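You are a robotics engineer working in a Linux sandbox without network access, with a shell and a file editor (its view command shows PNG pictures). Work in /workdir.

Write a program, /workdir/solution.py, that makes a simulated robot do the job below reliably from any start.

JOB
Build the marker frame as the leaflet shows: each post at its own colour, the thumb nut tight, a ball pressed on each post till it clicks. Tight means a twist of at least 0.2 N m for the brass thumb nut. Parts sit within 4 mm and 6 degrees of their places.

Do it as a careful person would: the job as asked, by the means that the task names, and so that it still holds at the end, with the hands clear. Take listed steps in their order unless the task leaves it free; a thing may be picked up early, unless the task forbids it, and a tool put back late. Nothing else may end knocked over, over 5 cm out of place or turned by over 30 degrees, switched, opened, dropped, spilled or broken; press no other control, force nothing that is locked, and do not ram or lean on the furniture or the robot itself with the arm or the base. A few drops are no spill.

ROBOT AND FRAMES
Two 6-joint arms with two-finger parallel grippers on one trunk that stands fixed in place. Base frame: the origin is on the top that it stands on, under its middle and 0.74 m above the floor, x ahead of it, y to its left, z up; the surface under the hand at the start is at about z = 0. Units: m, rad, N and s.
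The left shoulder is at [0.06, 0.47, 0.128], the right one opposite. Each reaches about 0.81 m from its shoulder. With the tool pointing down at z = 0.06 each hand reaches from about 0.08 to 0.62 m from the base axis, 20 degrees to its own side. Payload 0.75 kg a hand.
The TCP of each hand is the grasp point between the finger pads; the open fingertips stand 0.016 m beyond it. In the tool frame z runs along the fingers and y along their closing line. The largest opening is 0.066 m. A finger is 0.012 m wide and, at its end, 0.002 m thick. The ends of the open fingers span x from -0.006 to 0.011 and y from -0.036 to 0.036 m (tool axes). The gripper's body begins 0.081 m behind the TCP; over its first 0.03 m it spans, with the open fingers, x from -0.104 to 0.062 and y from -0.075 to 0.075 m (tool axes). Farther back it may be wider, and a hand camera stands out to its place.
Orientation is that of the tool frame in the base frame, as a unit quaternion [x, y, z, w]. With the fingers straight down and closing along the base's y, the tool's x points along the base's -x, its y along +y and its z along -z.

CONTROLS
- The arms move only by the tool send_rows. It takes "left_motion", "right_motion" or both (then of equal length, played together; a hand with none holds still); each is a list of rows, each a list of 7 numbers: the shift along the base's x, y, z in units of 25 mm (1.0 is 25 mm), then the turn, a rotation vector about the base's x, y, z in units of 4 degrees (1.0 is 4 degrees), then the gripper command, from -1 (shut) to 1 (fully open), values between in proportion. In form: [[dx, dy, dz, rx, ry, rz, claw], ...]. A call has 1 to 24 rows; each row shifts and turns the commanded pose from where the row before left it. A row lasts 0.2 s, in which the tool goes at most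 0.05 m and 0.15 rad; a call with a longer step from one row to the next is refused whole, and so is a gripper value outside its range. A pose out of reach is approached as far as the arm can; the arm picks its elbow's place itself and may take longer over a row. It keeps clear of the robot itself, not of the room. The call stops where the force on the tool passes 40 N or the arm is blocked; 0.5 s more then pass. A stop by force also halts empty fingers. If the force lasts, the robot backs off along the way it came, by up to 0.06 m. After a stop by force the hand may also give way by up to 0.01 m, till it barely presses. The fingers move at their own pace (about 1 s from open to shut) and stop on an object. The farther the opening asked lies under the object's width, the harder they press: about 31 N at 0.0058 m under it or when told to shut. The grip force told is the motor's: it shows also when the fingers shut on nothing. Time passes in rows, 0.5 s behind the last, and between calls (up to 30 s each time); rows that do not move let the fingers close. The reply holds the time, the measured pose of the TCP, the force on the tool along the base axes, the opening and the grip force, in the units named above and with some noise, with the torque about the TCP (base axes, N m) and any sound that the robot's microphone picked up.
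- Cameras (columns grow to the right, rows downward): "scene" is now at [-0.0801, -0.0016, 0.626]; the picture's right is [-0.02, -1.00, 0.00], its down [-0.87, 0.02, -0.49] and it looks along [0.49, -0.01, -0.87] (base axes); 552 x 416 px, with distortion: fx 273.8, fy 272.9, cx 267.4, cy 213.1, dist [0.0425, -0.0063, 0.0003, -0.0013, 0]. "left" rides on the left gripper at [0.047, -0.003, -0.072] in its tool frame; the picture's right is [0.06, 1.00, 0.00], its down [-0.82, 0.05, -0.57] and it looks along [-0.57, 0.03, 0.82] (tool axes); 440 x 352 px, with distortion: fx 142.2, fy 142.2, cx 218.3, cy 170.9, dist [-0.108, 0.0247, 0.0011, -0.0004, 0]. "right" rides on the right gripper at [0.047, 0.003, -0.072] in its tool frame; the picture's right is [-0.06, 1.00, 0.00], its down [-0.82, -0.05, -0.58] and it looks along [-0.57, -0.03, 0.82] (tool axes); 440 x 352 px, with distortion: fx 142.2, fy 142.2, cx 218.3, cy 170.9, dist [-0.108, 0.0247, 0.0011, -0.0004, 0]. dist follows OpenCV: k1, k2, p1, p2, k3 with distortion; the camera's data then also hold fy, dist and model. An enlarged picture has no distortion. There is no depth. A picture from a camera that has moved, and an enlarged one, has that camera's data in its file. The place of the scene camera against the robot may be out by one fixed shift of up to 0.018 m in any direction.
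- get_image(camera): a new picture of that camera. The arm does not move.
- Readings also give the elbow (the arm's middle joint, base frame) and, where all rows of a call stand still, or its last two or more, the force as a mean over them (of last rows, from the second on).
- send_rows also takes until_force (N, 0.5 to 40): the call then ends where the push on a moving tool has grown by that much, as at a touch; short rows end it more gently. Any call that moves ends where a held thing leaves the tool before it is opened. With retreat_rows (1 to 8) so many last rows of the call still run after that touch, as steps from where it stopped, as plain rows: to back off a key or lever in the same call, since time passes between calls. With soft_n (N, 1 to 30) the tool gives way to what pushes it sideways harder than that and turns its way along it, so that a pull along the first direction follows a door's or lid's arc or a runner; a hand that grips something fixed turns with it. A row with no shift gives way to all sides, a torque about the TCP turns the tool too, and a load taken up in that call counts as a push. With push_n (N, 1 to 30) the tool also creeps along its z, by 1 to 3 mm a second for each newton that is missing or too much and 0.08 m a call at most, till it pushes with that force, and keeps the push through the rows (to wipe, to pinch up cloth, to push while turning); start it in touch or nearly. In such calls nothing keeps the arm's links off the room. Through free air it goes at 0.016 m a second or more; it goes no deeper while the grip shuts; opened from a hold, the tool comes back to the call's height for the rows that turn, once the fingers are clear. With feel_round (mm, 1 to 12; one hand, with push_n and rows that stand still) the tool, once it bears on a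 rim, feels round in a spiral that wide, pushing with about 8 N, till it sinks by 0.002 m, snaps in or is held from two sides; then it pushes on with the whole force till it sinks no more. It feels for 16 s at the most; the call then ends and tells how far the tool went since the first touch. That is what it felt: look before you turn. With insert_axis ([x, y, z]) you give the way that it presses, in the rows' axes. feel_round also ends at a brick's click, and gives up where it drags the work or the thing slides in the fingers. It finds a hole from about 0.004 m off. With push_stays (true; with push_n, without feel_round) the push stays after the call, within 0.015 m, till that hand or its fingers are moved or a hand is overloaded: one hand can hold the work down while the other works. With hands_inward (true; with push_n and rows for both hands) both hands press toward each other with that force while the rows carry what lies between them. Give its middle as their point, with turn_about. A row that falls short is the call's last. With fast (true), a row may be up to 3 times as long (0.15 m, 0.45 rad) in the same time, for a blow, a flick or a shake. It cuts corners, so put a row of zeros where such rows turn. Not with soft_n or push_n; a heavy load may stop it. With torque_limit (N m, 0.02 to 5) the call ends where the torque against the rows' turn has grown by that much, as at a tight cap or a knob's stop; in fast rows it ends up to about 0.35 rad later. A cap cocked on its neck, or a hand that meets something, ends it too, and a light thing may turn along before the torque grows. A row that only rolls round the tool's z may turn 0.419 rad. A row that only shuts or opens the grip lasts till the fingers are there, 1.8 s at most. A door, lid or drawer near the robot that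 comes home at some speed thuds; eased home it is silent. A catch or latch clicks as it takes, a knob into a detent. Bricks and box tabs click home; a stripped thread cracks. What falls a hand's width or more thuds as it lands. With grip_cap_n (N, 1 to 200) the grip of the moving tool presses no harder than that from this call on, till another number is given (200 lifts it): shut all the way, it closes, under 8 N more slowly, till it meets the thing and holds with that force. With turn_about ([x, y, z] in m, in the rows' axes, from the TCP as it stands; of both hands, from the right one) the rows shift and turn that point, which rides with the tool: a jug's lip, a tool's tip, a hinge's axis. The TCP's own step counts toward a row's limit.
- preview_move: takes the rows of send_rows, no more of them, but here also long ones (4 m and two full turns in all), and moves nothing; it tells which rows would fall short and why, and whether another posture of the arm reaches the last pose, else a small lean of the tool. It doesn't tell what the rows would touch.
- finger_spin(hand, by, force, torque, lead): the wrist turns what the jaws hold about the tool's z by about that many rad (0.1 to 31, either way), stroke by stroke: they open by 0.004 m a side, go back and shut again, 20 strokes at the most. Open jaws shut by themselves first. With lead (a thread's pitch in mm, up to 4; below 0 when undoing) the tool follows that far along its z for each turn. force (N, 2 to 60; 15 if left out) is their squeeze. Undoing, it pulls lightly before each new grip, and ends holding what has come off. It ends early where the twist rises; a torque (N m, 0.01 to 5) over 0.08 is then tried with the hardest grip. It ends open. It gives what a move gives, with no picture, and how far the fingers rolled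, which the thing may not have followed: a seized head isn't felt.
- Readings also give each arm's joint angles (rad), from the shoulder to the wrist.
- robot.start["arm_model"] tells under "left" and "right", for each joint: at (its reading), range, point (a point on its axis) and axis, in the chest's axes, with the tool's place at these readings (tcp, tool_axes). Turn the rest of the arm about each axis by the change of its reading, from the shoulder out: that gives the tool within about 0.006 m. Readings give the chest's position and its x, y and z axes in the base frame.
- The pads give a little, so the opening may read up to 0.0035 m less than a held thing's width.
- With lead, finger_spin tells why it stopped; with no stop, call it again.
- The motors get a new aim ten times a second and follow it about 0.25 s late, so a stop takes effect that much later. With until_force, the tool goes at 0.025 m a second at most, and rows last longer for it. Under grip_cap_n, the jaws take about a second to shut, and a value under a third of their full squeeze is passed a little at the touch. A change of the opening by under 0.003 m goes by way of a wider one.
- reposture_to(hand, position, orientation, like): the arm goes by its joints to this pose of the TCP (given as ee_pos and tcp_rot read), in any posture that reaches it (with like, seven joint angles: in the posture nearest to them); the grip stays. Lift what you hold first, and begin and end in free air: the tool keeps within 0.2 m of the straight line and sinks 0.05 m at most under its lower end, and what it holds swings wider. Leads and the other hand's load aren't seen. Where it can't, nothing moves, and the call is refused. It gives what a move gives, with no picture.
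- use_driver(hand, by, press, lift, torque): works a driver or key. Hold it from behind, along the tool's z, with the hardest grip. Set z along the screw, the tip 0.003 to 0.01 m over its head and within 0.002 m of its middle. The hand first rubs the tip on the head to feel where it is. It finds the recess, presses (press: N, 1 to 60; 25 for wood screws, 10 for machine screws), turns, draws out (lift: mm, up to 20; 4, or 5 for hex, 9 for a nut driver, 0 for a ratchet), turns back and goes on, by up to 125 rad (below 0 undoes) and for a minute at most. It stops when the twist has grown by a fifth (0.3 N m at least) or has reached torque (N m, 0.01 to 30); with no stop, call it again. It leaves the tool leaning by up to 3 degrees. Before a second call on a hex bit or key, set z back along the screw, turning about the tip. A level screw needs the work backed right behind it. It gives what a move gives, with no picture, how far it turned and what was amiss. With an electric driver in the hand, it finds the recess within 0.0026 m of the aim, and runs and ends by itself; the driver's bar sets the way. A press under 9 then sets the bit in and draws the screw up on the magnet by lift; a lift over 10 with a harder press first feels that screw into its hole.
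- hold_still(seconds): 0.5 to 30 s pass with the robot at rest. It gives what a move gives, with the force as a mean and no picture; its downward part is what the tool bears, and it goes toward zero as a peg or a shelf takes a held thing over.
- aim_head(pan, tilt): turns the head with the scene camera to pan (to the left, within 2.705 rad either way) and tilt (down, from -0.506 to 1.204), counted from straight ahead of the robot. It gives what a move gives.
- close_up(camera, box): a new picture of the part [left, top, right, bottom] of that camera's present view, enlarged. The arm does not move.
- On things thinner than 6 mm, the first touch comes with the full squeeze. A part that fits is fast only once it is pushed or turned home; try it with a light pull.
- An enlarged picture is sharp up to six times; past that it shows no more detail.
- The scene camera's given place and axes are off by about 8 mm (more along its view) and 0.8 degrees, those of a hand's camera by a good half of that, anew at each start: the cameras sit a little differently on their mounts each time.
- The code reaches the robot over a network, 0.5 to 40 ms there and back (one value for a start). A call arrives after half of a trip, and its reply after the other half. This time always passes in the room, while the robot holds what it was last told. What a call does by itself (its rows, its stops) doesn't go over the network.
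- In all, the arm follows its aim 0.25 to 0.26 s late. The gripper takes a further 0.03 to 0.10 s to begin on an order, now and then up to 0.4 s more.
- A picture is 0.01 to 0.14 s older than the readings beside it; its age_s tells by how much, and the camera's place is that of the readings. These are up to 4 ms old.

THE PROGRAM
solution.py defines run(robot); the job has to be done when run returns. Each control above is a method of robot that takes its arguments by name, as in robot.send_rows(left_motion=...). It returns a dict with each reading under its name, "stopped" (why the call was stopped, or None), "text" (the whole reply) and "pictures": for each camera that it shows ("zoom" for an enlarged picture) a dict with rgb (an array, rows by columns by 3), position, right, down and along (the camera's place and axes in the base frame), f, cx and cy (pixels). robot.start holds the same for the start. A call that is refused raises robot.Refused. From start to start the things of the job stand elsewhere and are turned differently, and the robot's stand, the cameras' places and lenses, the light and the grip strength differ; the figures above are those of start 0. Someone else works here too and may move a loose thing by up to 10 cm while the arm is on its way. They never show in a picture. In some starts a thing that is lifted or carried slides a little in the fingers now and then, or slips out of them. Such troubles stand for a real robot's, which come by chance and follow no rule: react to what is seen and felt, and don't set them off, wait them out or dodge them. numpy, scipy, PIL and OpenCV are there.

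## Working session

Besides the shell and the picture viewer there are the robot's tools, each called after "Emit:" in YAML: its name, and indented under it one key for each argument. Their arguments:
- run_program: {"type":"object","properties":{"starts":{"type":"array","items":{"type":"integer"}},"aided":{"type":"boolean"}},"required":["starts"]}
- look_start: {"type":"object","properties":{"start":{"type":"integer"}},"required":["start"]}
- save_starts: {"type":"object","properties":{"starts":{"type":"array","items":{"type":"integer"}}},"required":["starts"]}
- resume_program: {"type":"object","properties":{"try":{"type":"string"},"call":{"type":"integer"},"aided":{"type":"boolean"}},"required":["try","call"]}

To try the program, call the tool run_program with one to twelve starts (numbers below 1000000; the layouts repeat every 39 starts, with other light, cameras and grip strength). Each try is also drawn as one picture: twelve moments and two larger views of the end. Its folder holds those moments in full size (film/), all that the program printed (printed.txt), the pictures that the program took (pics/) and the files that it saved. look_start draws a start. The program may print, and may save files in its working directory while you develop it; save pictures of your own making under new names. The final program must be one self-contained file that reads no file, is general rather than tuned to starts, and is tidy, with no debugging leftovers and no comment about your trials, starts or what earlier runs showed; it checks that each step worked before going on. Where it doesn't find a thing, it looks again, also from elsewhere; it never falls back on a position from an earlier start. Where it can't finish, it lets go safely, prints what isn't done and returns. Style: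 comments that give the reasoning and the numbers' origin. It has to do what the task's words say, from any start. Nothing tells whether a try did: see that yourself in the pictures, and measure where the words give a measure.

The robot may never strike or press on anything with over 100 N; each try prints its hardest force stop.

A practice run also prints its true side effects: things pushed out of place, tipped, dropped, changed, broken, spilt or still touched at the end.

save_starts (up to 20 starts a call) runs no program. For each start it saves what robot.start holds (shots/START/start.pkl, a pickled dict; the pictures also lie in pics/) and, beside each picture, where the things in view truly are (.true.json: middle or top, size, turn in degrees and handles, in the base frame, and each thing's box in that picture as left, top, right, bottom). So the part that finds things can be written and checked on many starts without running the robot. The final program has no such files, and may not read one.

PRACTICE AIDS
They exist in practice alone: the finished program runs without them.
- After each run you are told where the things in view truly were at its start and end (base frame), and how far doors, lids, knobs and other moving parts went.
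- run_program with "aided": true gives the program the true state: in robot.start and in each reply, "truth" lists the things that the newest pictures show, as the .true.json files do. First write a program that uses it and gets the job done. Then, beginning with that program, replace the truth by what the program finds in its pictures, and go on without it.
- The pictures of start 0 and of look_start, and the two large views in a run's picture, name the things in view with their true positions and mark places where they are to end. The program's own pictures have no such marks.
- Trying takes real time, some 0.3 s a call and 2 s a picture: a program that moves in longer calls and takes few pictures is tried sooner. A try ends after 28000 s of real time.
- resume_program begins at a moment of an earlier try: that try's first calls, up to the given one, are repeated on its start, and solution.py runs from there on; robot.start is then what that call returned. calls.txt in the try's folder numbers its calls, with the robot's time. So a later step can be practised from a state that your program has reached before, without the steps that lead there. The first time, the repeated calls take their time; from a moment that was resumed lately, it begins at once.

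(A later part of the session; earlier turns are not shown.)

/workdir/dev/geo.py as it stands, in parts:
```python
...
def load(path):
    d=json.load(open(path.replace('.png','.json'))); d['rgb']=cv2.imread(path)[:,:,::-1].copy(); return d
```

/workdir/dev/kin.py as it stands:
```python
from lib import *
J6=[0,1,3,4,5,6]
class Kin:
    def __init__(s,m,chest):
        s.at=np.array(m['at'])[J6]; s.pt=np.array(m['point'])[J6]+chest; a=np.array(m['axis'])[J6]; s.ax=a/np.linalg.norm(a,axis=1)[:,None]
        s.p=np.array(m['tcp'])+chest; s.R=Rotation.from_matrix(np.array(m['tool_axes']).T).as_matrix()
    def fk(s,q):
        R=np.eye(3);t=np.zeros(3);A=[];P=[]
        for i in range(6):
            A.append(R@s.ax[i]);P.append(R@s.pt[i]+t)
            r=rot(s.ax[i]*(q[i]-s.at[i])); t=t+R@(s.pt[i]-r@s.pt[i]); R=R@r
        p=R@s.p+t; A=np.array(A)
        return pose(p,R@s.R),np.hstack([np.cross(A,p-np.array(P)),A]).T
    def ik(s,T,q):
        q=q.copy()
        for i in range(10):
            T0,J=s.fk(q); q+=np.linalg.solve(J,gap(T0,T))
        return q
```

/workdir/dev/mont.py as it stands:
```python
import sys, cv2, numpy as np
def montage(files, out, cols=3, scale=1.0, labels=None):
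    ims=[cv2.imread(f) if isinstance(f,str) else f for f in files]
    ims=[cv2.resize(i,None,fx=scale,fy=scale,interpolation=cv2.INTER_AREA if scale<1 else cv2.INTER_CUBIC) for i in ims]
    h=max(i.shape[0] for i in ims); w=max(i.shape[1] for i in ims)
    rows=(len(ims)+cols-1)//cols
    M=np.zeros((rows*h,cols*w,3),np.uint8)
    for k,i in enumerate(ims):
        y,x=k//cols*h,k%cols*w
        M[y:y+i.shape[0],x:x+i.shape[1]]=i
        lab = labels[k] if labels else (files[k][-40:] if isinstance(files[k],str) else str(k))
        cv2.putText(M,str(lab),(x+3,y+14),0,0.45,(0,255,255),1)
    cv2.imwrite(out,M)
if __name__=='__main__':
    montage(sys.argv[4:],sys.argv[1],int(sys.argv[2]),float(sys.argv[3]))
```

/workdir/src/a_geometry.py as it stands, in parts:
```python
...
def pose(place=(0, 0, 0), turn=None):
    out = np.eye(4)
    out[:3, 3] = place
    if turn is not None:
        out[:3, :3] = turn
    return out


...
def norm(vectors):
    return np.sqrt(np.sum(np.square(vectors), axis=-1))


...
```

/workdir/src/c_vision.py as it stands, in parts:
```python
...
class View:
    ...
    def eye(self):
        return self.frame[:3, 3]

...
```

View /workdir/start0/pics/000_scene.png

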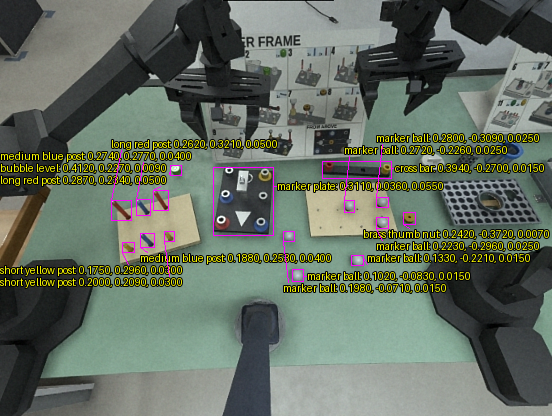

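```bash
cd /workdir && ls dev runs view; cat solution.py | tail -60; cat dev/pl1.py dev/f2.py; python3 -c "
import pickle
s=pickle.load(open('shots/0/start.pkl','rb'))
print(s['arm_model']); print([k for k in s])"
```

```text
dev:
ba0.py
f1.py
f2.py
geo.py
k1.py
k2.py
k3.py
kin.py
lay.py
lib.py
mk.sh
mont.py
pl1.pkl
pl1.py
pl2.pkl
pl2.py
sz.py
v1.py

runs:
003_start0
004_start0
005_start14
005_start19
005_start2
005_start24
006_start0
007_start0

view:
a.png
        s.p=np.array(m['tcp'])+chest; s.R=Rotation.from_matrix(np.array(m['tool_axes']).T).as_matrix()
    def fk(s,q):
        R=np.eye(3);t=np.zeros(3);A=[];P=[]
        for i in range(6):
            A.append(R@s.ax[i]);P.append(R@s.pt[i]+t)
            r=rot(s.ax[i]*(q[i]-s.at[i])); t=t+R@(s.pt[i]-r@s.pt[i]); R=R@r
        p=R@s.p+t; A=np.array(A)
        return pose(p,R@s.R),np.hstack([np.cross(A,p-np.array(P)),A]).T
    def ik(s,T,q):
        q=q.copy()
        for i in range(10):
            T0,J=s.fk(q); q+=np.linalg.solve(J,gap(T0,T))
        return q
import pickle
def run(robot):
    log=[]; S=robot.start
    rng=np.random.default_rng(1)
    K={h:Kin(S['arm_model'][h],np.array(S['chest position'])) for h in ('left','right')}
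    Q={h:K[h].at.copy() for h in K}; G={h:1 for h in K}
    def path(tg,tag=''):
        rows={}
        for h,qs in tg.items():
            P=[K[h].fk(q)[0] for q in [Q[h],*qs]]
            rows[h+'_motion']=[[*(gap(a,b)/doubts(25,25,4,4)),G[h]] for a,b in zip(P,P[1:])]
            Q[h]=qs[-1].copy()
        for i in range(0,len(qs),24): r=robot.send_rows(**{k:v[i:i+24] for k,v in rows.items()})
        if r['stopped']: print(r['stopped'])
        log.append(('move',tag,{h:Q[h].copy() for h in K},r)); return r
    def go(tg,tag=''):
        o={h:K[h].ik(T,Q[h]) if T.ndim>1 else T for h,T in tg.items()}
        n=int(max(np.ceil(norm(o[h]-Q[h])/.07) for h in o))
        return path({h:list(np.linspace(Q[h],o[h],n+1)[1:]) for h in o},tag)
    def pic(h,box=None,tag=''):
        r=robot.get_image(camera=h) if box is None else robot.close_up(camera=h,box=[int(b) for b in box])
        p=list(r['pictures'].values())[0]
        log.append(('pic',tag,h,p)); return p
    def sik(h,T):
        q=Q[h].copy(); T0=K[h].fk(q)[0]; g=gap(T0,T)
        for t in np.linspace(.1,1,10): q=K[h].ik(nudged(T0,g*t),q)
        return q
    go({'left':sik('left',pointing_down([.28,.03,.18],-1)),'right':sik('right',pointing_down([.25,-.28,.14],1))})
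    for d in [.002]*16+[-.003]*20+[-.001]*12:
        path({h:[Q[h]+d*np.array([.6,1,1,1,1,.6])] for h in K},'stair')
    base={h:Q[h].copy() for h in K}
    A=np.array([.010,.028,-.032,.022,.025,.012])
    for N,rep,amp in ((10,1,1),(10,1,1.6),(6,2,1),(20,1,1.3)):
        for k in range(6):
            tg={}
            for h in K:
                q=base[h]+rng.normal(size=6)*.01
                tg[h]=[q+A*amp*(-1)**i*(1-i/N) for i in range(N+1) for _ in range(rep)]
            path(tg,f'dither{N},{rep},{amp}')
    # right camera looks at the left hand
    go({'left':sik('left',pointing_down([.22,.08,.22],0))})
    go({'right':sik('right',pointing_down([.20,-.08,.29],np.pi/2,65*DEG))})
    for yaw,g in ((0,1),(-45,1),(-90,1),(-90,-.25),(-135,-.25),(-180,-.25),(-180,-1),(-90,-1)):
        G['left']=g
        go({'left':sik('left',pointing_down([.22,.08,.22],(yaw+g)*DEG))}); path({'left':[Q['left']]*4})
        pic('right',[110,20,330,196],'hand'); pic('scene',[130,60,330,260],'hand'); pic('left',[150,110,290,222],'fingers');  pic('left',None,'fingers')
    pickle.dump((S,log),open('log.pkl','wb'))
from lib import *
P0=dict(sx=76,sy=48,top=28,sr=10,bore=5.4,disc=17,t0=-83,t1=-40,tw=20,rx=64,rr=15,ri=13,rz=14,h0=-23,h1=36,hw=12,hz=82,dz=10.2)
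def plate(d):
    S=[box('dark',(-95,95),(-68,68),(0,10),None)]
    for c,(i,j) in (('red',(-1,1)),('blue',(0,1)),(None,(1,1)),('blue',(-1,-1)),(None,(0,-1)),('yellow',(1,-1))):
        at=(i*d['sx'],j*d['sy'])
        S.append(Cylinder('light',d['sr'],10,d['top'],at,'cap',0))
        if c: S.append(Cylinder(c,d['disc'],10,d['dz'],at,'cap'))
    S.append(slab('light',[(d['t0'],0),(d['t1'],-d['tw']),(d['t1'],d['tw'])],10,d['dz'],'cap'))
    S.append(Cylinder('light',d['rr'],10,d['rz'],(d['rx'],0),'cap',d['ri']))
    S.append(box('light',(-10,10),(-10,10),(10,76),None))
    S.append(box('light',(d['h0'],d['h1']),(-d['hw'],d['hw']),(76,d['hz']),'cap'))
    S.append(box('light',(-5,5),(-5,5),(82,92),None)); S.append(Cylinder('light',3,82,109,(0,0),None))
    return S
FING=[Prism('dark',[(-6,s*33,16),(7,s*33,16),(7,s*36,16),(-6,s*36,16)],[(-30,s*33,-60),(30,s*33,-60),(30,s*80,-60),(-30,s*80,-60)]) for s in (1,-1)]
def data():
  out=[]
  for s in (2,14,19,24):
    S,log=pickle.load(open(f'/workdir/runs/005_start{s}/log.pkl','rb'))
    t=[t for t in S['truth'] if t['name']=='marker plate'][0]
    F=pose([*t['centre'][:2],0],rot(EZ*t['yaw']*DEG))
    for e in log:
        if e[0]=='move': mv=e
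        if e[0]=='pic' and e[1] in('plate','marker plate'):
            v=View(e[3]); h=e[2]
            if h!='scene':
                T=pose(mv[3][h+'_ee_pos'],Rotation.from_quat(mv[3][h+'_tcp_rot']).as_matrix())
                v.riders=[Thing('f',FING,inv(v.frame)@T)]
            out.append((s,h,v,F,mv,S))
  return out
def locate(v,th,d=doubts(6,6,2.5,2.5)):
    # coarse: shift in the image
    best=None
    for dx,dy in itertools.product((0,-.012,.012,-.024,.024),repeat=2):
        g=th.at(shifted(th.frame,[dx,dy,0]))
        f=Fit([v],[g],d)
        if best is None or f.support>best.support: best=f
        if f.support>.6: break
    return Fit([v],[th.at(best.frame)],doubts(3,3,3,3))
if __name__=='__main__':
    ims=[];res=[]
    for s,h,v,F,mv,S in data():
        th=Thing('plate',plate(P0),F); t=time.time()
        f=locate(v,th); res.append(f.frame)
        print(s,h,v.lens.any(),'%.2f'%f.support,f.count,gap(F,f.frame)/doubts(1,1,1,1),'%.2f'%(time.time()-t)) if f.support<.6 or len(ims)<8 else 0
        ims.append(draw(v,[th.at(f.frame)]))
    pickle.dump(res,open('/workdir/dev/pl1.pkl','wb'))
    montage([ims[i] for i in (0,2,4,14)],'/workdir/view/a.png',2,0.9)
from kin import *
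MOUNT={'left':pose([.04707,-.00294,-.07071],rot([-0.4905,-0.461,1.4597])),'right':pose([.04726,.00299,-.07208],rot([-0.4695,-0.4981,1.5743]))}
P0=dict(hw=4.5,xa=-14,xb=16,g0=0,g1=1.5,t0=1.5,t1=13.5,t2=13.5,g2=1.5)
def fing(d,w):
    return [Prism('dark',[(2.5-d['hw'],s*(w/2+d['g0']),16),(2.5+d['hw'],s*(w/2+d['g0']),16),(2.5+d['hw'],s*(w/2+d['t0']),16),(2.5-d['hw'],s*(w/2+d['t0']),16)],
       [(d['xa'],s*(w/2+d['g2']),-16),(d['xb'],s*(w/2+d['g2']),-16),(d['xb'],s*(w/2+d['t1']),-16),(d['xa'],s*(w/2+d['t1']),-16)]) for s in (1,-1)]+[box('dark',(-15,22),sorted((s*(w/2+1),s*(w/2+19))),(-50,-15.5),None) for s in (1,-1)]
def coarse(v,th):
    o=Outline(v,[th]); L=likeness('dark',v.rgb); best=[]
    k=v.focal[0]/.1
    sh=np.array(list(itertools.product(np.arange(-.018,.0181,.001),repeat=2)))
    Sl=[(v.project(o.points+1e-3*v.frame[:3,i])-o.pixels)*1e3 for i in (0,1)]
    px=o.pixels+sh[:,0,None,None]*Sl[0]+sh[:,1,None,None]*Sl[1]
    sc=np.clip(likeness('dark',v.sample(px-o.normals*k*.0015))-likeness('dark',v.sample(px+o.normals*k*.0015)),-.2,.2).mean(1)
    return v.frame[:3,:2]@sh[sc.argmax()]
u=doubts(1,1,1,1)
G=[];H=[]
for s in range(39):
    S=pickle.load(open(f'../shots/{s}/start.pkl','rb'))
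    for h in MOUNT:
        v=View(S['pictures'][h]); v.frame=MOUNT[h]; th=Thing('f',fing(P0,66),pose())
        th.frame=pose(coarse(v,th)); f=Fit([v],[th],doubts(3,3,.5,.5))
        G.append([[v],f.frame]);H.append((s,h))
g=np.array([gap(pose(),x[1]) for x in G])/u; print(g[::2].mean(0),g[1::2].mean(0),g.std(0))
# zoomed views at several widths, shared pose
Z={}
for run in ('005_start2','005_start14','005_start19','005_start24','007_start0'):
    S,log=pickle.load(open(f'../runs/{run}/log.pkl','rb'))
    for e in log:
        if e[0]=='move': mv=e[3]
        elif e[2]!='scene' and e[1] in ('fingers','marker ball','bubble level'):
            v=View(e[3]); h=e[2]; v.frame=MOUNT[h]; v.w=mv[h+'_gripper_width']*1000
            if v.w>5: Z.setdefault((int(run.split('start')[1]),h),[]).append(v)
from scipy.optimize import least_squares
F={k:G[H.index(k)][1] for k in Z}; free=['hw','xa','xb','g0','t0','t1','g2']; P=dict(P0)
for it in range(8):
    n=len(free); A=[];r=[]
    for i,k in enumerate(Z):
        for v in Z[k]:
            o=Outline(v,[Thing('f',fing(P,v.w),F[k])]); od=[Outline(v,[Thing('f',fing({**P,p:P[p]+1e-4},v.w),F[k])]) for p in free]
            if any(len(d.points)!=len(o.points) for d in od): continue
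            o.search(14); off,w=o.match(np.zeros(len(o.points)),max(1,6-it)); w=np.sqrt(w)/max(1,6-it)
            a=np.zeros((len(w),n+6*len(Z))); a[:,:n]=np.array([np.sum((d.pixels-o.pixels)*o.normals,1)/1e-4 for d in od]).T; a[:,n+6*i:n+6*i+6]=o.slopes(F[k][:3,3])*u
            A.append(a*w[:,None]); r.append(off*w)
        a=np.zeros((6,n+6*len(Z))); sg=np.array([5,5,5,.4,.4,.4]); a[:,n+6*i:n+6*i+6]=np.diag(1/sg); A.append(a); r.append(-gap(pose(),F[k])/u/sg)
    A.append(np.eye(n,n+6*len(Z))*.3); r.append(np.zeros(n))
    x=np.linalg.lstsq(np.vstack(A),np.concatenate(r))[0]
    for p,d in zip(free,x): P[p]+=d
    for i,k in enumerate(Z): F[k]=nudged(F[k],x[n+6*i:n+6*i+6]*u)
print({k:round(P[k],2) for k in free},np.std(np.concatenate(r)))
for k in Z:
    print(k,gap(pose(),F[k])/u,[ (gap(F[k],Fit([v],[Thing('f',fing(P,v.w),pose(F[k][:3,3]))],doubts(2,2,.4,.4)).frame)/u)[:3].round(1).tolist() for v in Z[k][:3]])
for x in G: x[1]=Fit(x[0],[Thing('f',fing(P,66),pose(x[1][:3,3]))],doubts(3,3,.5,.5)).frame
g=np.array([gap(pose(),x[1]) for x in G])/u; print(g[::2].mean(0),g[1::2].mean(0),g.std(0))
ks=list(Z)
montage([draw(v,[Thing('f',fing(P,v.w),F[k])],scale=1.3) for k in (ks[1],ks[4]) for v in Z[k]],'../view/a.png',3)
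{'left': {'at': [1.08629, 0.54873, 0.0, 0.64682, 0.00244, 1.96227, 1.07844], 'range': [[-3.05433, 3.05433], [-1.81514, 1.22173], [0.0, 0.0], [0.03491, 3.10669], [-3.05433, 3.05433], [-1.8326, 2.19911], [-3.05433, 3.05433]], 'point': [[0.06, 0.47, -0.048], [0.06, 0.47, 0.0], [0.06, 0.47, 0.0], [0.1566, 0.2866, 0.2249], [0.2432, 0.1219, 0.2983], [0.2866, 0.0396, 0.3349], [0.2856, 0.041, 0.2302]], 'axis': [[0.0, 0.0, -1.0], [0.8849, 0.4658, 0.0], [0.0, 0.0, 0.0], [0.8849, 0.4658, 0.0], [-0.4334, 0.8233, -0.3666], [0.8853, 0.465, -0.0023], [0.0096, -0.0132, 0.9999]], 'slides': [False, False, False, False, False, False, False], 'tcp': [0.2847, 0.0423, 0.1352], 'tool_axes': [[-0.9999, 0.0079, 0.0089], [0.008, 0.9999, 0.0132], [-0.0088, 0.0132, -0.9999]]}, 'right': {'at': [0.67736, 0.00035, 0.0, 1.44705, 0.00227, 1.70868, 0.67352], 'range': [[-3.05433, 3.05433], [-1.81514, 1.22173], [0.0, 0.0], [0.03491, 3.10669], [-3.05433, 3.05433], [-1.8326, 2.19911], [-3.05433, 3.05433]], 'point': [[0.06, -0.47, -0.048], [0.06, -0.47, 0.0], [0.06, -0.47, 0.0], [0.1065, -0.4326, 0.3], [0.2612, -0.3082, 0.3246], [0.3385, -0.246, 0.3369], [0.3372, -0.2468, 0.2322]], 'axis': [[0.0, 0.0, 1.0], [-0.6267, 0.7793, 0.0], [0.0, 0.0, 0.0], [-0.6267, 0.7793, 0.0], [0.7733, 0.622, 0.123], [-0.6269, 0.7791, 0.0022], [-0.0127, -0.0074, -0.9999]], 'slides': [False, False, False, False, False, False, False], 'tcp': [0.336, -0.2475, 0.1372], 'tool_axes': [[-0.9999, -0.0033, 0.0119], [-0.0034, 1.0, -0.0074], [-0.0119, -0.0074, -0.9999]]}}
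['stopped', 'text', 'time', 'left_ee_pos', 'left_tcp_rot', 'left_ft_force', 'left_wrist_torque', 'left_gripper_width', 'left_grasp_force', 'left_joint angles', 'left_elbow', 'right_ee_pos', 'right_tcp_rot', 'right_ft_force', 'right_wrist_torque', 'right_gripper_width', 'right_grasp_force', 'right_joint angles', 'right_elbow', 'chest position', 'chest axes', 'head pan, tilt', 'pictures', 'arm_model']
```

```bash
cd /workdir/dev && cat > k4.py <<'E'
from kin import *
S,log=pickle.load(open('../runs/007_start0/log.pkl','rb'))
for h in ('left','right'):
    K=Kin(S['arm_model'][h],np.array(S['chest position']))
    E=[];T=[]
    for e in log:
        if e[0]=='move' and e[1]=='stair':
            r=e[3]; q=np.array(r[h+'_joint angles'])[J6]
            F,J=K.fk(q); q=K.ik(pose(r[h+'_ee_pos'],F[:3,:3]),q)
            E.append(e[2][h]-q); T.append(J.T@np.r_[r[h+'_ft_force'],r[h+'_wrist_torque']])
    E=np.array(E);T=np.array(T)
    for i in range(0,len(E),3): print(E[i]*1000,T[i])
    print([np.polyfit(E[:,j],T[:,j],1)[0].round(1) for j in range(6)],[np.corrcoef(E[:,j],T[:,j])[0,1].round(2) for j in range(6)])
print(log[3][3]['text'])
E
python3 k4.py; cat sz.py | head -70
```

```text
[  9.26 -19.8    4.52 -14.94 -10.28   7.42] [ 0.32 -0.43 -3.31  0.17 -2.68 -0.01]
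[  9.41 -10.39  -4.81 -14.95  -3.34   6.58] [-0.15  0.25 -1.26 -0.13 -1.38  0.  ]
[  9.54  -4.67  -7.94 -13.91  -2.95   5.67] [ 0.1  -0.84 -2.46 -0.01 -1.64 -0.05]
[ 10.43   0.89  -1.07 -15.03  -6.33   4.45] [ 0.09 -0.49 -0.93  0.07 -0.6   0.02]
[  9.5    7.08  -0.29 -10.92  -6.35   5.6 ] [-0.12 -0.24  0.41 -0.12  0.38 -0.  ]
[ 10.38  11.49  -6.   -13.06  -0.98   5.6 ] [ 0.07 -0.71 -0.81 -0.01 -0.29 -0.02]
[  5.52   0.46  -1.3  -21.01 -10.67   0.63] [-0.19 -0.11 -0.36  0.03 -0.21 -0.  ]
[  6.05  -4.43 -10.4  -22.93  -5.73   2.35] [-0.02  0.39 -0.05 -0.04 -0.18  0.02]
[  3.16 -14.97  -5.98 -20.97  -8.59  -0.68] [-0.19  0.51 -1.21  0.03 -1.28  0.02]
[  3.99 -22.06  -3.24 -19.96 -14.24   3.1 ] [-0.29  1.38  0.1  -0.12 -0.62  0.  ]
[  5.41 -21.66  -0.43 -19.96 -14.45   5.57] [ 0.11  0.83 -0.66  0.03 -0.95  0.01]
[  3.25 -20.98  -1.24 -19.97 -14.31   4.43] [ 0.21  1.2  -0.69  0.18 -1.23  0.07]
[  2.24 -22.11   6.56 -19.93 -18.99   6.44] [ 0.09  1.94  0.93  0.16 -0.26  0.04]
[  4.59 -19.83   0.68 -23.    -9.38   8.75] [-0.04  0.5  -1.59  0.04 -1.75  0.05]
[  3.2  -17.23  -2.38 -20.88  -5.95   4.38] [ 0.1  -0.47 -3.23  0.08 -2.68  0.03]
[  6.06 -20.43   0.95 -21.01 -15.05   7.25] [ 0.36  1.62  0.63  0.25 -0.46 -0.03]
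[np.float64(-21.6), np.float64(-44.5), np.float64(59.3), np.float64(-16.0), np.float64(-55.2), np.float64(0.0)] [np.float64(-0.34), np.float64(-0.56), np.float64(0.16), np.float64(-0.43), np.float64(-0.27), np.float64(0.0)]
[ 12.54   3.72   3.44 -10.12 -12.8    9.81] [-0.13  0.03 -2.12 -0.04 -1.24  0.01]
[ 8.83  9.23  5.23 -9.08 -8.13  8.07] [-0.14 -0.59 -1.29 -0.13 -0.65 -0.03]
[ 12.57  12.92   4.97 -12.06  -6.57  13.8 ] [ 0.09 -0.71 -0.59 -0.07 -0.12 -0.07]
[ 12.79  13.42   2.08 -15.08  -4.18  17.07] [-0.21 -0.57 -0.63 -0.22 -0.25 -0.01]
[ 12.7   13.07   4.56 -12.18  -4.25  14.01] [ 0.25 -0.75 -0.67  0.19 -0.08 -0.02]
[ 9.35 13.9   5.62 -6.17 -7.14 11.59] [ 0.16 -0.47 -0.98  0.06 -0.55 -0.06]
[ 10.29   4.1   -3.32 -15.06 -15.44  13.52] [0.02 0.52 0.84 0.07 0.4  0.02]
[  8.19  -1.02  -8.83 -14.13 -13.8   10.49] [-0.06  1.17  1.08 -0.07  0.09 -0.  ]
[  5.3   -6.03  -3.94 -14.05 -16.71   6.55] [-0.15  1.01  0.6  -0.06 -0.16  0.02]
[  6.49  -5.01  -4.88 -13.1  -13.77   7.75] [ 0.12  0.95  0.41  0.11 -0.15 -0.02]
[  7.43  -9.35  -1.41 -16.11 -18.89  10.69] [ 0.23  1.25  1.18  0.21 -0.03  0.02]
[  7.5   -4.47  -4.11 -15.09 -15.08   9.77] [ 0.03  1.11  0.36  0.1  -0.28  0.03]
[  7.08  -7.13  -2.92 -17.14 -17.61  13.38] [-0.19  0.99  1.05 -0.05  0.19  0.03]
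[  9.67  -1.73  -2.57 -16.09 -11.36  15.93] [ 0.3   0.3  -1.14  0.2  -0.72  0.01]
[ 10.39  -5.48  -3.54 -16.14 -15.63  16.68] [0.13 0.67 0.46 0.17 0.06 0.  ]
[ 10.9   -2.27  -5.67 -18.98 -13.75  17.15] [ 0.16  0.6   0.19  0.07 -0.11 -0.01]
[np.float64(-1.1), np.float64(-84.4), np.float64(-148.4), np.float64(0.1), np.float64(-23.6), np.float64(-0.6)] [np.float64(-0.02), np.float64(-0.95), np.float64(-0.72), np.float64(0.0), np.float64(-0.31), np.float64(-0.09)]
time: 6.3
left_ee_pos: [0.2766, 0.0317, 0.1671]
left_tcp_rot: [0.478, 0.878, 0.002, -0.022]
left_ft_force: [6.9, -11.9, 2.8]
left_wrist_torque: [0.14, 0.17, -0.04]
left_gripper_width: 0.066
left_grasp_force: 0.1
left_joint angles: [1.103, 0.503, 0.0, 1.052, 0.021, 1.627, 0.105]
left_elbow: [0.149, 0.2939, 0.3621]
right_ee_pos: [0.2468, -0.2811, 0.1404]
right_tcp_rot: [-0.477, 0.879, 0.006, -0.008]
right_ft_force: [1.6, 1.3, 1.6]
right_wrist_torque: [0.04, -0.1, 0.01]
right_gripper_width: 0.066
right_grasp_force: 0.1
right_joint angles: [0.778, -0.251, 0.0, 2.138, 0.017, 1.269, -0.222]
right_elbow: [0.048, -0.4819, 0.433]
left joints allow a turn about the tool's z of: [3.142, -2.967]
right joints allow a turn about the tool's z of: [3.142, -2.793]
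chest position: [-0.0001, 0.0001, 0.1279]
chest axes: [[1.0, 0.0, 0.0], [0.0, 1.0, 0.0], [0.0, 0.0, 1.0]]
head pan, tilt: [-0.019, 1.058]
from kin import *
from pl1 import FING
def grid(v,th,d):
    best=None
    for dx,dy in itertools.product((0,-.008,.008,-.016,.016,-.024,.024),repeat=2):
        f=Fit([v],[th.at(shifted(th.frame,[dx,dy,0]))],d)
        if best is None or f.count>best.count: best=f
    return best
G={}
names={'bubble level':'level','long red post':'red','marker ball':'ball','brass thumb nut':'nut','cross bar':'bar','medium blue post':'blue'}
for s in (2,14,19,24):
    S,log=pickle.load(open(f'/workdir/runs/005_start{s}/log.pkl','rb')); T=S['truth']; cnt={}
    for e in log:
        if e[0]=='move': mv=e[3]; continue
        if e[1]=='marker plate':
            t=T[0]; F=pose([*t['centre'][:2],0],rot(EZ*t['yaw']*DEG)); v=View(e[3]); f=grid(v,part('plate',F),doubts(6,10,2,2)); f=Fit([v],[part("plate",f.frame)],doubts(5,10,3,3)); C=F@inv(f.frame)
        if e[1] not in names: continue
        k=names[e[1]]; v=View(e[3]); h=e[2]; c=[t for t in T if t['name']==e[1]]
        if h=='scene': v.frame=C@v.frame; t=c[cnt.get(k,0)]; cnt[k]=cnt.get(k,0)+1
        else:
            t=max(c,key=lambda t:t['tilt']+t['centre'][0]); Tt=pose(mv[h+'_ee_pos'],Rotation.from_quat(mv[h+'_tcp_rot']).as_matrix()); v.riders=[Thing('f',FING,inv(v.frame)@Tt)]
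        mid={'level':9,'red':46,'blue':36,'ball':-2.5,'nut':7,'bar':15}[k]*MM*EZ+(k=='bar')*.0175*EX
        Rs=[rot(EZ*(t['yaw']+a)*DEG) for a in ((0,180) if k=='bar' else (0,))] if t['tilt']<20 else [rot(heading(a)*t['tilt']*DEG) for a in (np.arange(12)*30*DEG if t['tilt']<179 else [0])]
        d=doubts(3,2 if h=='scene' else 8,8 if 1<t['tilt']<179 else 1 if h=='scene' else 3,2)
        f=max([(grid(v,th,d) if h!='scene' else Fit([v],[th],d)) for th in [part(k,pose(t['centre']-R@mid,R)) for R in Rs]],key=lambda f:f.count)
        if h=='scene' and (k!='ball' or f.support<.8): print(s,k,'%.2f'%f.support,(apply(f.frame,mid)-t['centre'])*1000)
        G.setdefault(k,[]).append([[v],f.frame])
B={'level':(lambda d:[Cylinder("green", d['r'], 0, d['h']), Cylinder("light", d['b'], 16, d['h']+.1, traced="cap")],dict(r=12,h=18,b=3)),
'nut':(lambda d:[Cylinder("brass", d['r'], d['c'], 14, bore=d['b']), Cylinder("brass", d['cr'], d['z'], d['c'], bore=d['b2'])],dict(r=13,c=4,b=3.2,cr=7.5,z=0,b2=3.2)),
'ball':(lambda d:[Sphere("grey", d['r']), Cylinder("dark", d['s'], d['e'], -9)],dict(r=12.5,s=7,e=-17.5)),
'red':(lambda d:[Cylinder('red', d['r'], 14, d['l']),Cylinder("light", 2.5, d['l'], 92, traced=None)],dict(r=5,l=85)),
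'bar':(lambda d:[box("dark", (d['a'], d['b']), (-d['w'], d['w']), (d['z'], d['t'])),Cylinder('yellow',d['r'],12,30,(-60,0)),Cylinder('red',d['r'],12,30,(d['x'],0)),box('hole',(d['h0'],d['h1']),(-d['hw'],d['hw']),(5,12.05),'cap')],dict(a=-72,b=107,w=12,z=0,t=12,r=10.3,x=95,h0=-5.5,h1=5.5,hw=5.5))}
ims=[]
for k,(b,P) in B.items():
    P=refine(G[k],b,P,list(P),doubts(1,.3,1,1),iters=4)
    for g in G[k]:
        v=g[0][0]
        if v.size[0]<500 or k in('bar','nut'):
            im=draw(v,[Thing(k,b(P),g[1])],scale=1 if k=='bar' else 2); c=np.int32(v.project(apply(g[1],b(P)[0].centre))*(1 if k=='bar' else 2))
            ims.append(cv2.getRectSubPix(im,(380 if k=='bar' else 260,260),tuple(map(float,c)))); ims[-1]=cv2.resize(ims[-1],(260,260))
montage(ims,'../view/a.png',6)
```

```bash
cd /workdir/dev && cat > l2.py <<'E'
from lib import *
import json
for s in range(39):
    S=pickle.load(open(f'../shots/{s}/start.pkl','rb'))
    f=glob.glob(f'../shots/{s}/pics/*scene*.true.json')[0]; T=json.load(open(f))
    T=T if isinstance(T,list) else T.get('things',T)
    d=lambda n:[ '%.2f/%.2f'%tuple(norm(np.array(t['centre'][:2])-[.06,y]) for y in (.47,-.47)) for t in T if t['name']==n]
    b=[norm(np.array(t['centre'][:2])-[.06,-.47]) for t in T if t['name']=='marker ball']
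    m=min(norm(np.array(t['centre'][:2])) for t in T)
    p=[norm(np.array(t['centre'][:2])-[.06,.47]) for t in T if 'post' in t['name']]
    print(s,'pl',*d('marker plate'),'nut',*d('brass thumb nut'),'bar',*d('cross bar'),'lv',*d('bubble level'),'ball %.2f-%.2f post %.2f mast %.2f'%(min(b),max(b),min(p),m), '' if np.allclose(S['chest axes'],np.eye(3),atol=1e-3) and np.allclose(S['chest position'],[0,0,.128],atol=1e-3) else S['chest position'])
E
python3 l2.py
```

```text
0 pl 0.50/0.56 nut 0.86/0.21 bar 0.81/0.39 lv 0.43/0.78 ball 0.24-0.42 post 0.21 mast 0.13 
1 pl 0.46/0.53 nut 0.62/0.32 bar 0.74/0.43 lv 0.17/0.87 ball 0.29-0.42 post 0.25 mast 0.12 
2 pl 0.48/0.56 nut 0.81/0.20 bar 0.76/0.45 lv 0.38/0.77 ball 0.20-0.50 post 0.17 mast 0.11 
3 pl 0.49/0.61 nut 0.80/0.24 bar 0.42/0.54 lv 0.15/0.79 ball 0.31-0.45 post 0.14 mast 0.12 
4 pl 0.53/0.60 nut 0.79/0.18 bar 0.77/0.43 lv 0.16/0.82 ball 0.28-0.44 post 0.20 mast 0.20 
5 pl 0.47/0.54 nut 0.86/0.20 bar 0.84/0.30 lv 0.37/0.58 ball 0.29-0.44 post 0.17 mast 0.13 
6 pl 0.47/0.52 nut 0.88/0.20 bar 0.80/0.41 lv 0.37/0.70 ball 0.24-0.42 post 0.22 mast 0.12 
7 pl 0.49/0.51 nut 0.87/0.21 bar 0.81/0.42 lv 0.26/0.88 ball 0.23-0.38 post 0.24 mast 0.16 
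8 pl 0.50/0.54 nut 0.92/0.20 bar 0.62/0.58 lv 0.40/0.56 ball 0.24-0.42 post 0.19 mast 0.13 
9 pl 0.44/0.65 nut 0.74/0.24 bar 0.65/0.50 lv 0.19/0.98 ball 0.36-0.57 post 0.13 mast 0.16 
10 pl 0.54/0.52 nut 0.74/0.20 bar 0.75/0.46 lv 0.31/0.92 ball 0.27-0.42 post 0.17 mast 0.11 
11 pl 0.55/0.55 nut 0.73/0.21 bar 0.83/0.38 lv 0.38/0.60 ball 0.21-0.41 post 0.29 mast 0.20 
12 pl 0.32/0.75 nut 0.61/0.46 bar 0.31/0.64 lv 0.40/0.79 ball 0.44-0.64 post 0.18 mast 0.08 
13 pl 0.52/0.52 nut 0.78/0.31 bar 0.90/0.27 lv 0.42/0.66 ball 0.28-0.42 post 0.20 mast 0.11 
14 pl 0.45/0.66 nut 0.80/0.26 bar 0.73/0.45 lv 0.21/0.97 ball 0.33-0.52 post 0.18 mast 0.12 
15 pl 0.41/0.57 nut 0.81/0.14 bar 0.79/0.36 lv 0.48/0.64 ball 0.25-0.41 post 0.18 mast 0.10 
16 pl 0.38/0.59 nut 0.81/0.26 bar 0.69/0.45 lv 0.40/0.75 ball 0.30-0.46 post 0.23 mast 0.14 
17 pl 0.44/0.66 nut 0.68/0.35 bar 0.79/0.26 lv 0.30/0.67 ball 0.39-0.54 post 0.22 mast 0.08 
18 pl 0.47/0.50 nut 0.88/0.22 bar 0.68/0.53 lv 0.56/0.62 ball 0.24-0.38 post 0.24 mast 0.16 
19 pl 0.47/0.50 nut 0.79/0.15 bar 0.66/0.46 lv 0.42/0.69 ball 0.22-0.37 post 0.18 mast 0.14 
20 pl 0.46/0.55 nut 0.65/0.29 bar 0.59/0.57 lv 0.36/0.86 ball 0.21-0.44 post 0.17 mast 0.19 
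21 pl 0.45/0.57 nut 0.78/0.20 bar 0.63/0.31 lv 0.23/0.74 ball 0.38-0.49 post 0.16 mast 0.13 
22 pl 0.53/0.57 nut 0.84/0.23 bar 0.80/0.40 lv 0.18/0.82 ball 0.25-0.41 post 0.27 mast 0.14 
23 pl 0.36/0.61 nut 0.74/0.21 bar 0.66/0.48 lv 0.14/0.81 ball 0.28-0.56 post 0.14 mast 0.10 
24 pl 0.27/0.72 nut 0.51/0.44 bar 0.66/0.55 lv 0.23/1.08 ball 0.40-0.61 post 0.18 mast 0.11 
25 pl 0.51/0.59 nut 0.84/0.21 bar 0.80/0.41 lv 0.36/0.59 ball 0.23-0.47 post 0.18 mast 0.17 
26 pl 0.31/0.75 nut 0.69/0.35 bar 0.55/0.65 lv 0.13/0.84 ball 0.47-0.65 post 0.19 mast 0.08 
27 pl 0.53/0.55 nut 0.91/0.19 bar 0.83/0.34 lv 0.40/0.75 ball 0.24-0.44 post 0.20 mast 0.16 
28 pl 0.49/0.52 nut 0.80/0.14 bar 0.81/0.42 lv 0.66/0.53 ball 0.26-0.42 post 0.19 mast 0.10 
29 pl 0.47/0.60 nut 0.79/0.26 bar 0.71/0.41 lv 0.15/0.85 ball 0.23-0.48 post 0.29 mast 0.09 
30 pl 0.48/0.50 nut 0.73/0.24 bar 0.70/0.24 lv 0.46/0.74 ball 0.27-0.40 post 0.22 mast 0.20 
31 pl 0.47/0.50 nut 0.86/0.13 bar 0.83/0.40 lv 0.17/0.83 ball 0.17-0.52 post 0.21 mast 0.18 
32 pl 0.40/0.64 nut 0.70/0.34 bar 0.78/0.28 lv 0.58/0.53 ball 0.37-0.55 post 0.20 mast 0.10 
33 pl 0.54/0.51 nut 0.83/0.18 bar 0.89/0.38 lv 0.38/0.57 ball 0.28-0.38 post 0.27 mast 0.18 
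34 pl 0.48/0.51 nut 0.79/0.28 bar 0.67/0.52 lv 0.27/0.70 ball 0.27-0.44 post 0.25 mast 0.20 
35 pl 0.43/0.56 nut 0.84/0.22 bar 0.69/0.51 lv 0.38/0.81 ball 0.28-0.45 post 0.17 mast 0.16 
36 pl 0.47/0.55 nut 0.88/0.24 bar 0.50/0.67 lv 0.41/0.54 ball 0.20-0.44 post 0.18 mast 0.16 
37 pl 0.47/0.63 nut 0.69/0.26 bar 0.84/0.41 lv 0.27/0.71 ball 0.33-0.46 post 0.25 mast 0.12 
38 pl 0.48/0.54 nut 0.85/0.27 bar 0.86/0.39 lv 0.56/0.60 ball 0.29-0.40 post 0.18 mast 0.11 
```

```bash
cd /workdir/dev && cat > c1.py <<'E'
from lib import *
for run in ('007_start0','005_start2'):
    S,log=pickle.load(open(f'../runs/{run}/log.pkl','rb'))
    for c,p in S['pictures'].items(): print(c,p['f'],p['cx'],p['cy'],p.get('dist'))
    seen=set()
    for e in log:
        if e[0]=='pic':
            p=e[3];k=(e[1],e[2],p['rgb'].shape)
            if k not in seen: seen.add(k); print(k,round(p['f'],1),round(p['cx'],1),round(p['cy'],1))
print({k:v for k,v in p.items() if k!='rgb'})
E
python3 c1.py; grep close_up ../runs/005_start2/calls.txt | head -12 | cut -c1-120
```

```text
scene 273.8 267.4 213.1 [ 0.04 -0.01  0.   -0.    0.  ]
right 142.2 218.3 170.9 [-0.11  0.02  0.   -0.    0.  ]
left 142.2 218.3 170.9 [-0.11  0.02  0.   -0.    0.  ]
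('hand', 'right', (351, 440, 3)) 250.1 216.1 303.0
('hand', 'scene', (417, 552, 3)) 575.3 352.8 318.5
('fingers', 'left', (351, 440, 3)) 425.7 214.2 191.5
('fingers', 'left', (352, 440, 3)) 142.2 218.3 170.9
scene 253.5 267.4 213.1 [ 0.04 -0.01  0.   -0.    0.  ]
right 142.2 218.3 170.9 [-0.11  0.02  0.   -0.    0.  ]
left 142.2 218.3 170.9 [-0.11  0.02  0.   -0.    0.  ]
('survey', 'scene', (416, 552, 3)) 253.5 267.4 213.1
('tile', 'scene', (417, 552, 3)) 645.0 661.9 310.6
('marker plate', 'scene', (417, 552, 3)) 1087.9 305.0 354.7
('bubble level', 'scene', (417, 552, 3)) 1534.2 686.1 513.9
('cross bar', 'scene', (417, 552, 3)) 1165.9 -75.5 481.4
('medium blue post', 'scene', (417, 552, 3)) 1534.2 929.2 236.2
('brass thumb nut', 'scene', (417, 552, 3)) 1536.1 -523.5 133.8
('marker ball', 'scene', (417, 552, 3)) 1523.8 302.2 -10.3
('fingers', 'left', (351, 440, 3)) 425.7 214.2 191.5
('plate', 'left', (352, 440, 3)) 142.2 218.3 170.9
('plate', 'left', (351, 440, 3)) 229.9 216.5 313.9
('wide', 'left', (352, 440, 3)) 142.2 218.3 170.9
('bubble level', 'left', (351, 440, 3)) 411.9 214.1 317.7
('long red post', 'left', (351, 440, 3)) 411.9 214.1 317.7
('fingers', 'right', (351, 440, 3)) 425.7 214.2 191.5
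('plate', 'right', (352, 440, 3)) 142.2 218.3 170.9
('plate', 'right', (351, 440, 3)) 229.9 216.5 313.9
('wide', 'right', (352, 440, 3)) 142.2 218.3 170.9
('marker ball', 'right', (351, 440, 3)) 411.9 214.1 317.7
('brass thumb nut', 'right', (351, 440, 3)) 411.9 214.1 317.7
{'position': array([ 0.29, -0.56,  0.34]), 'right': array([0.9 , 0.44, 0.01]), 'down': array([ 0.36, -0.73,  0.58]), 'along': array([ 0.26, -0.51, -0.82]), 'f': 425.7, 'cx': 214.2, 'cy': 191.5, 'age_s': 0.041}
4 5.4 s close_up
5 5.4 s close_up
6 5.5 s close_up
7 5.5 s close_up
8 5.5 s close_up
9 5.5 s close_up
10 5.5 s close_up
11 5.6 s close_up
12 5.6 s close_up
13 5.6 s close_up
14 5.6 s close_up
15 5.7 s close_up
```

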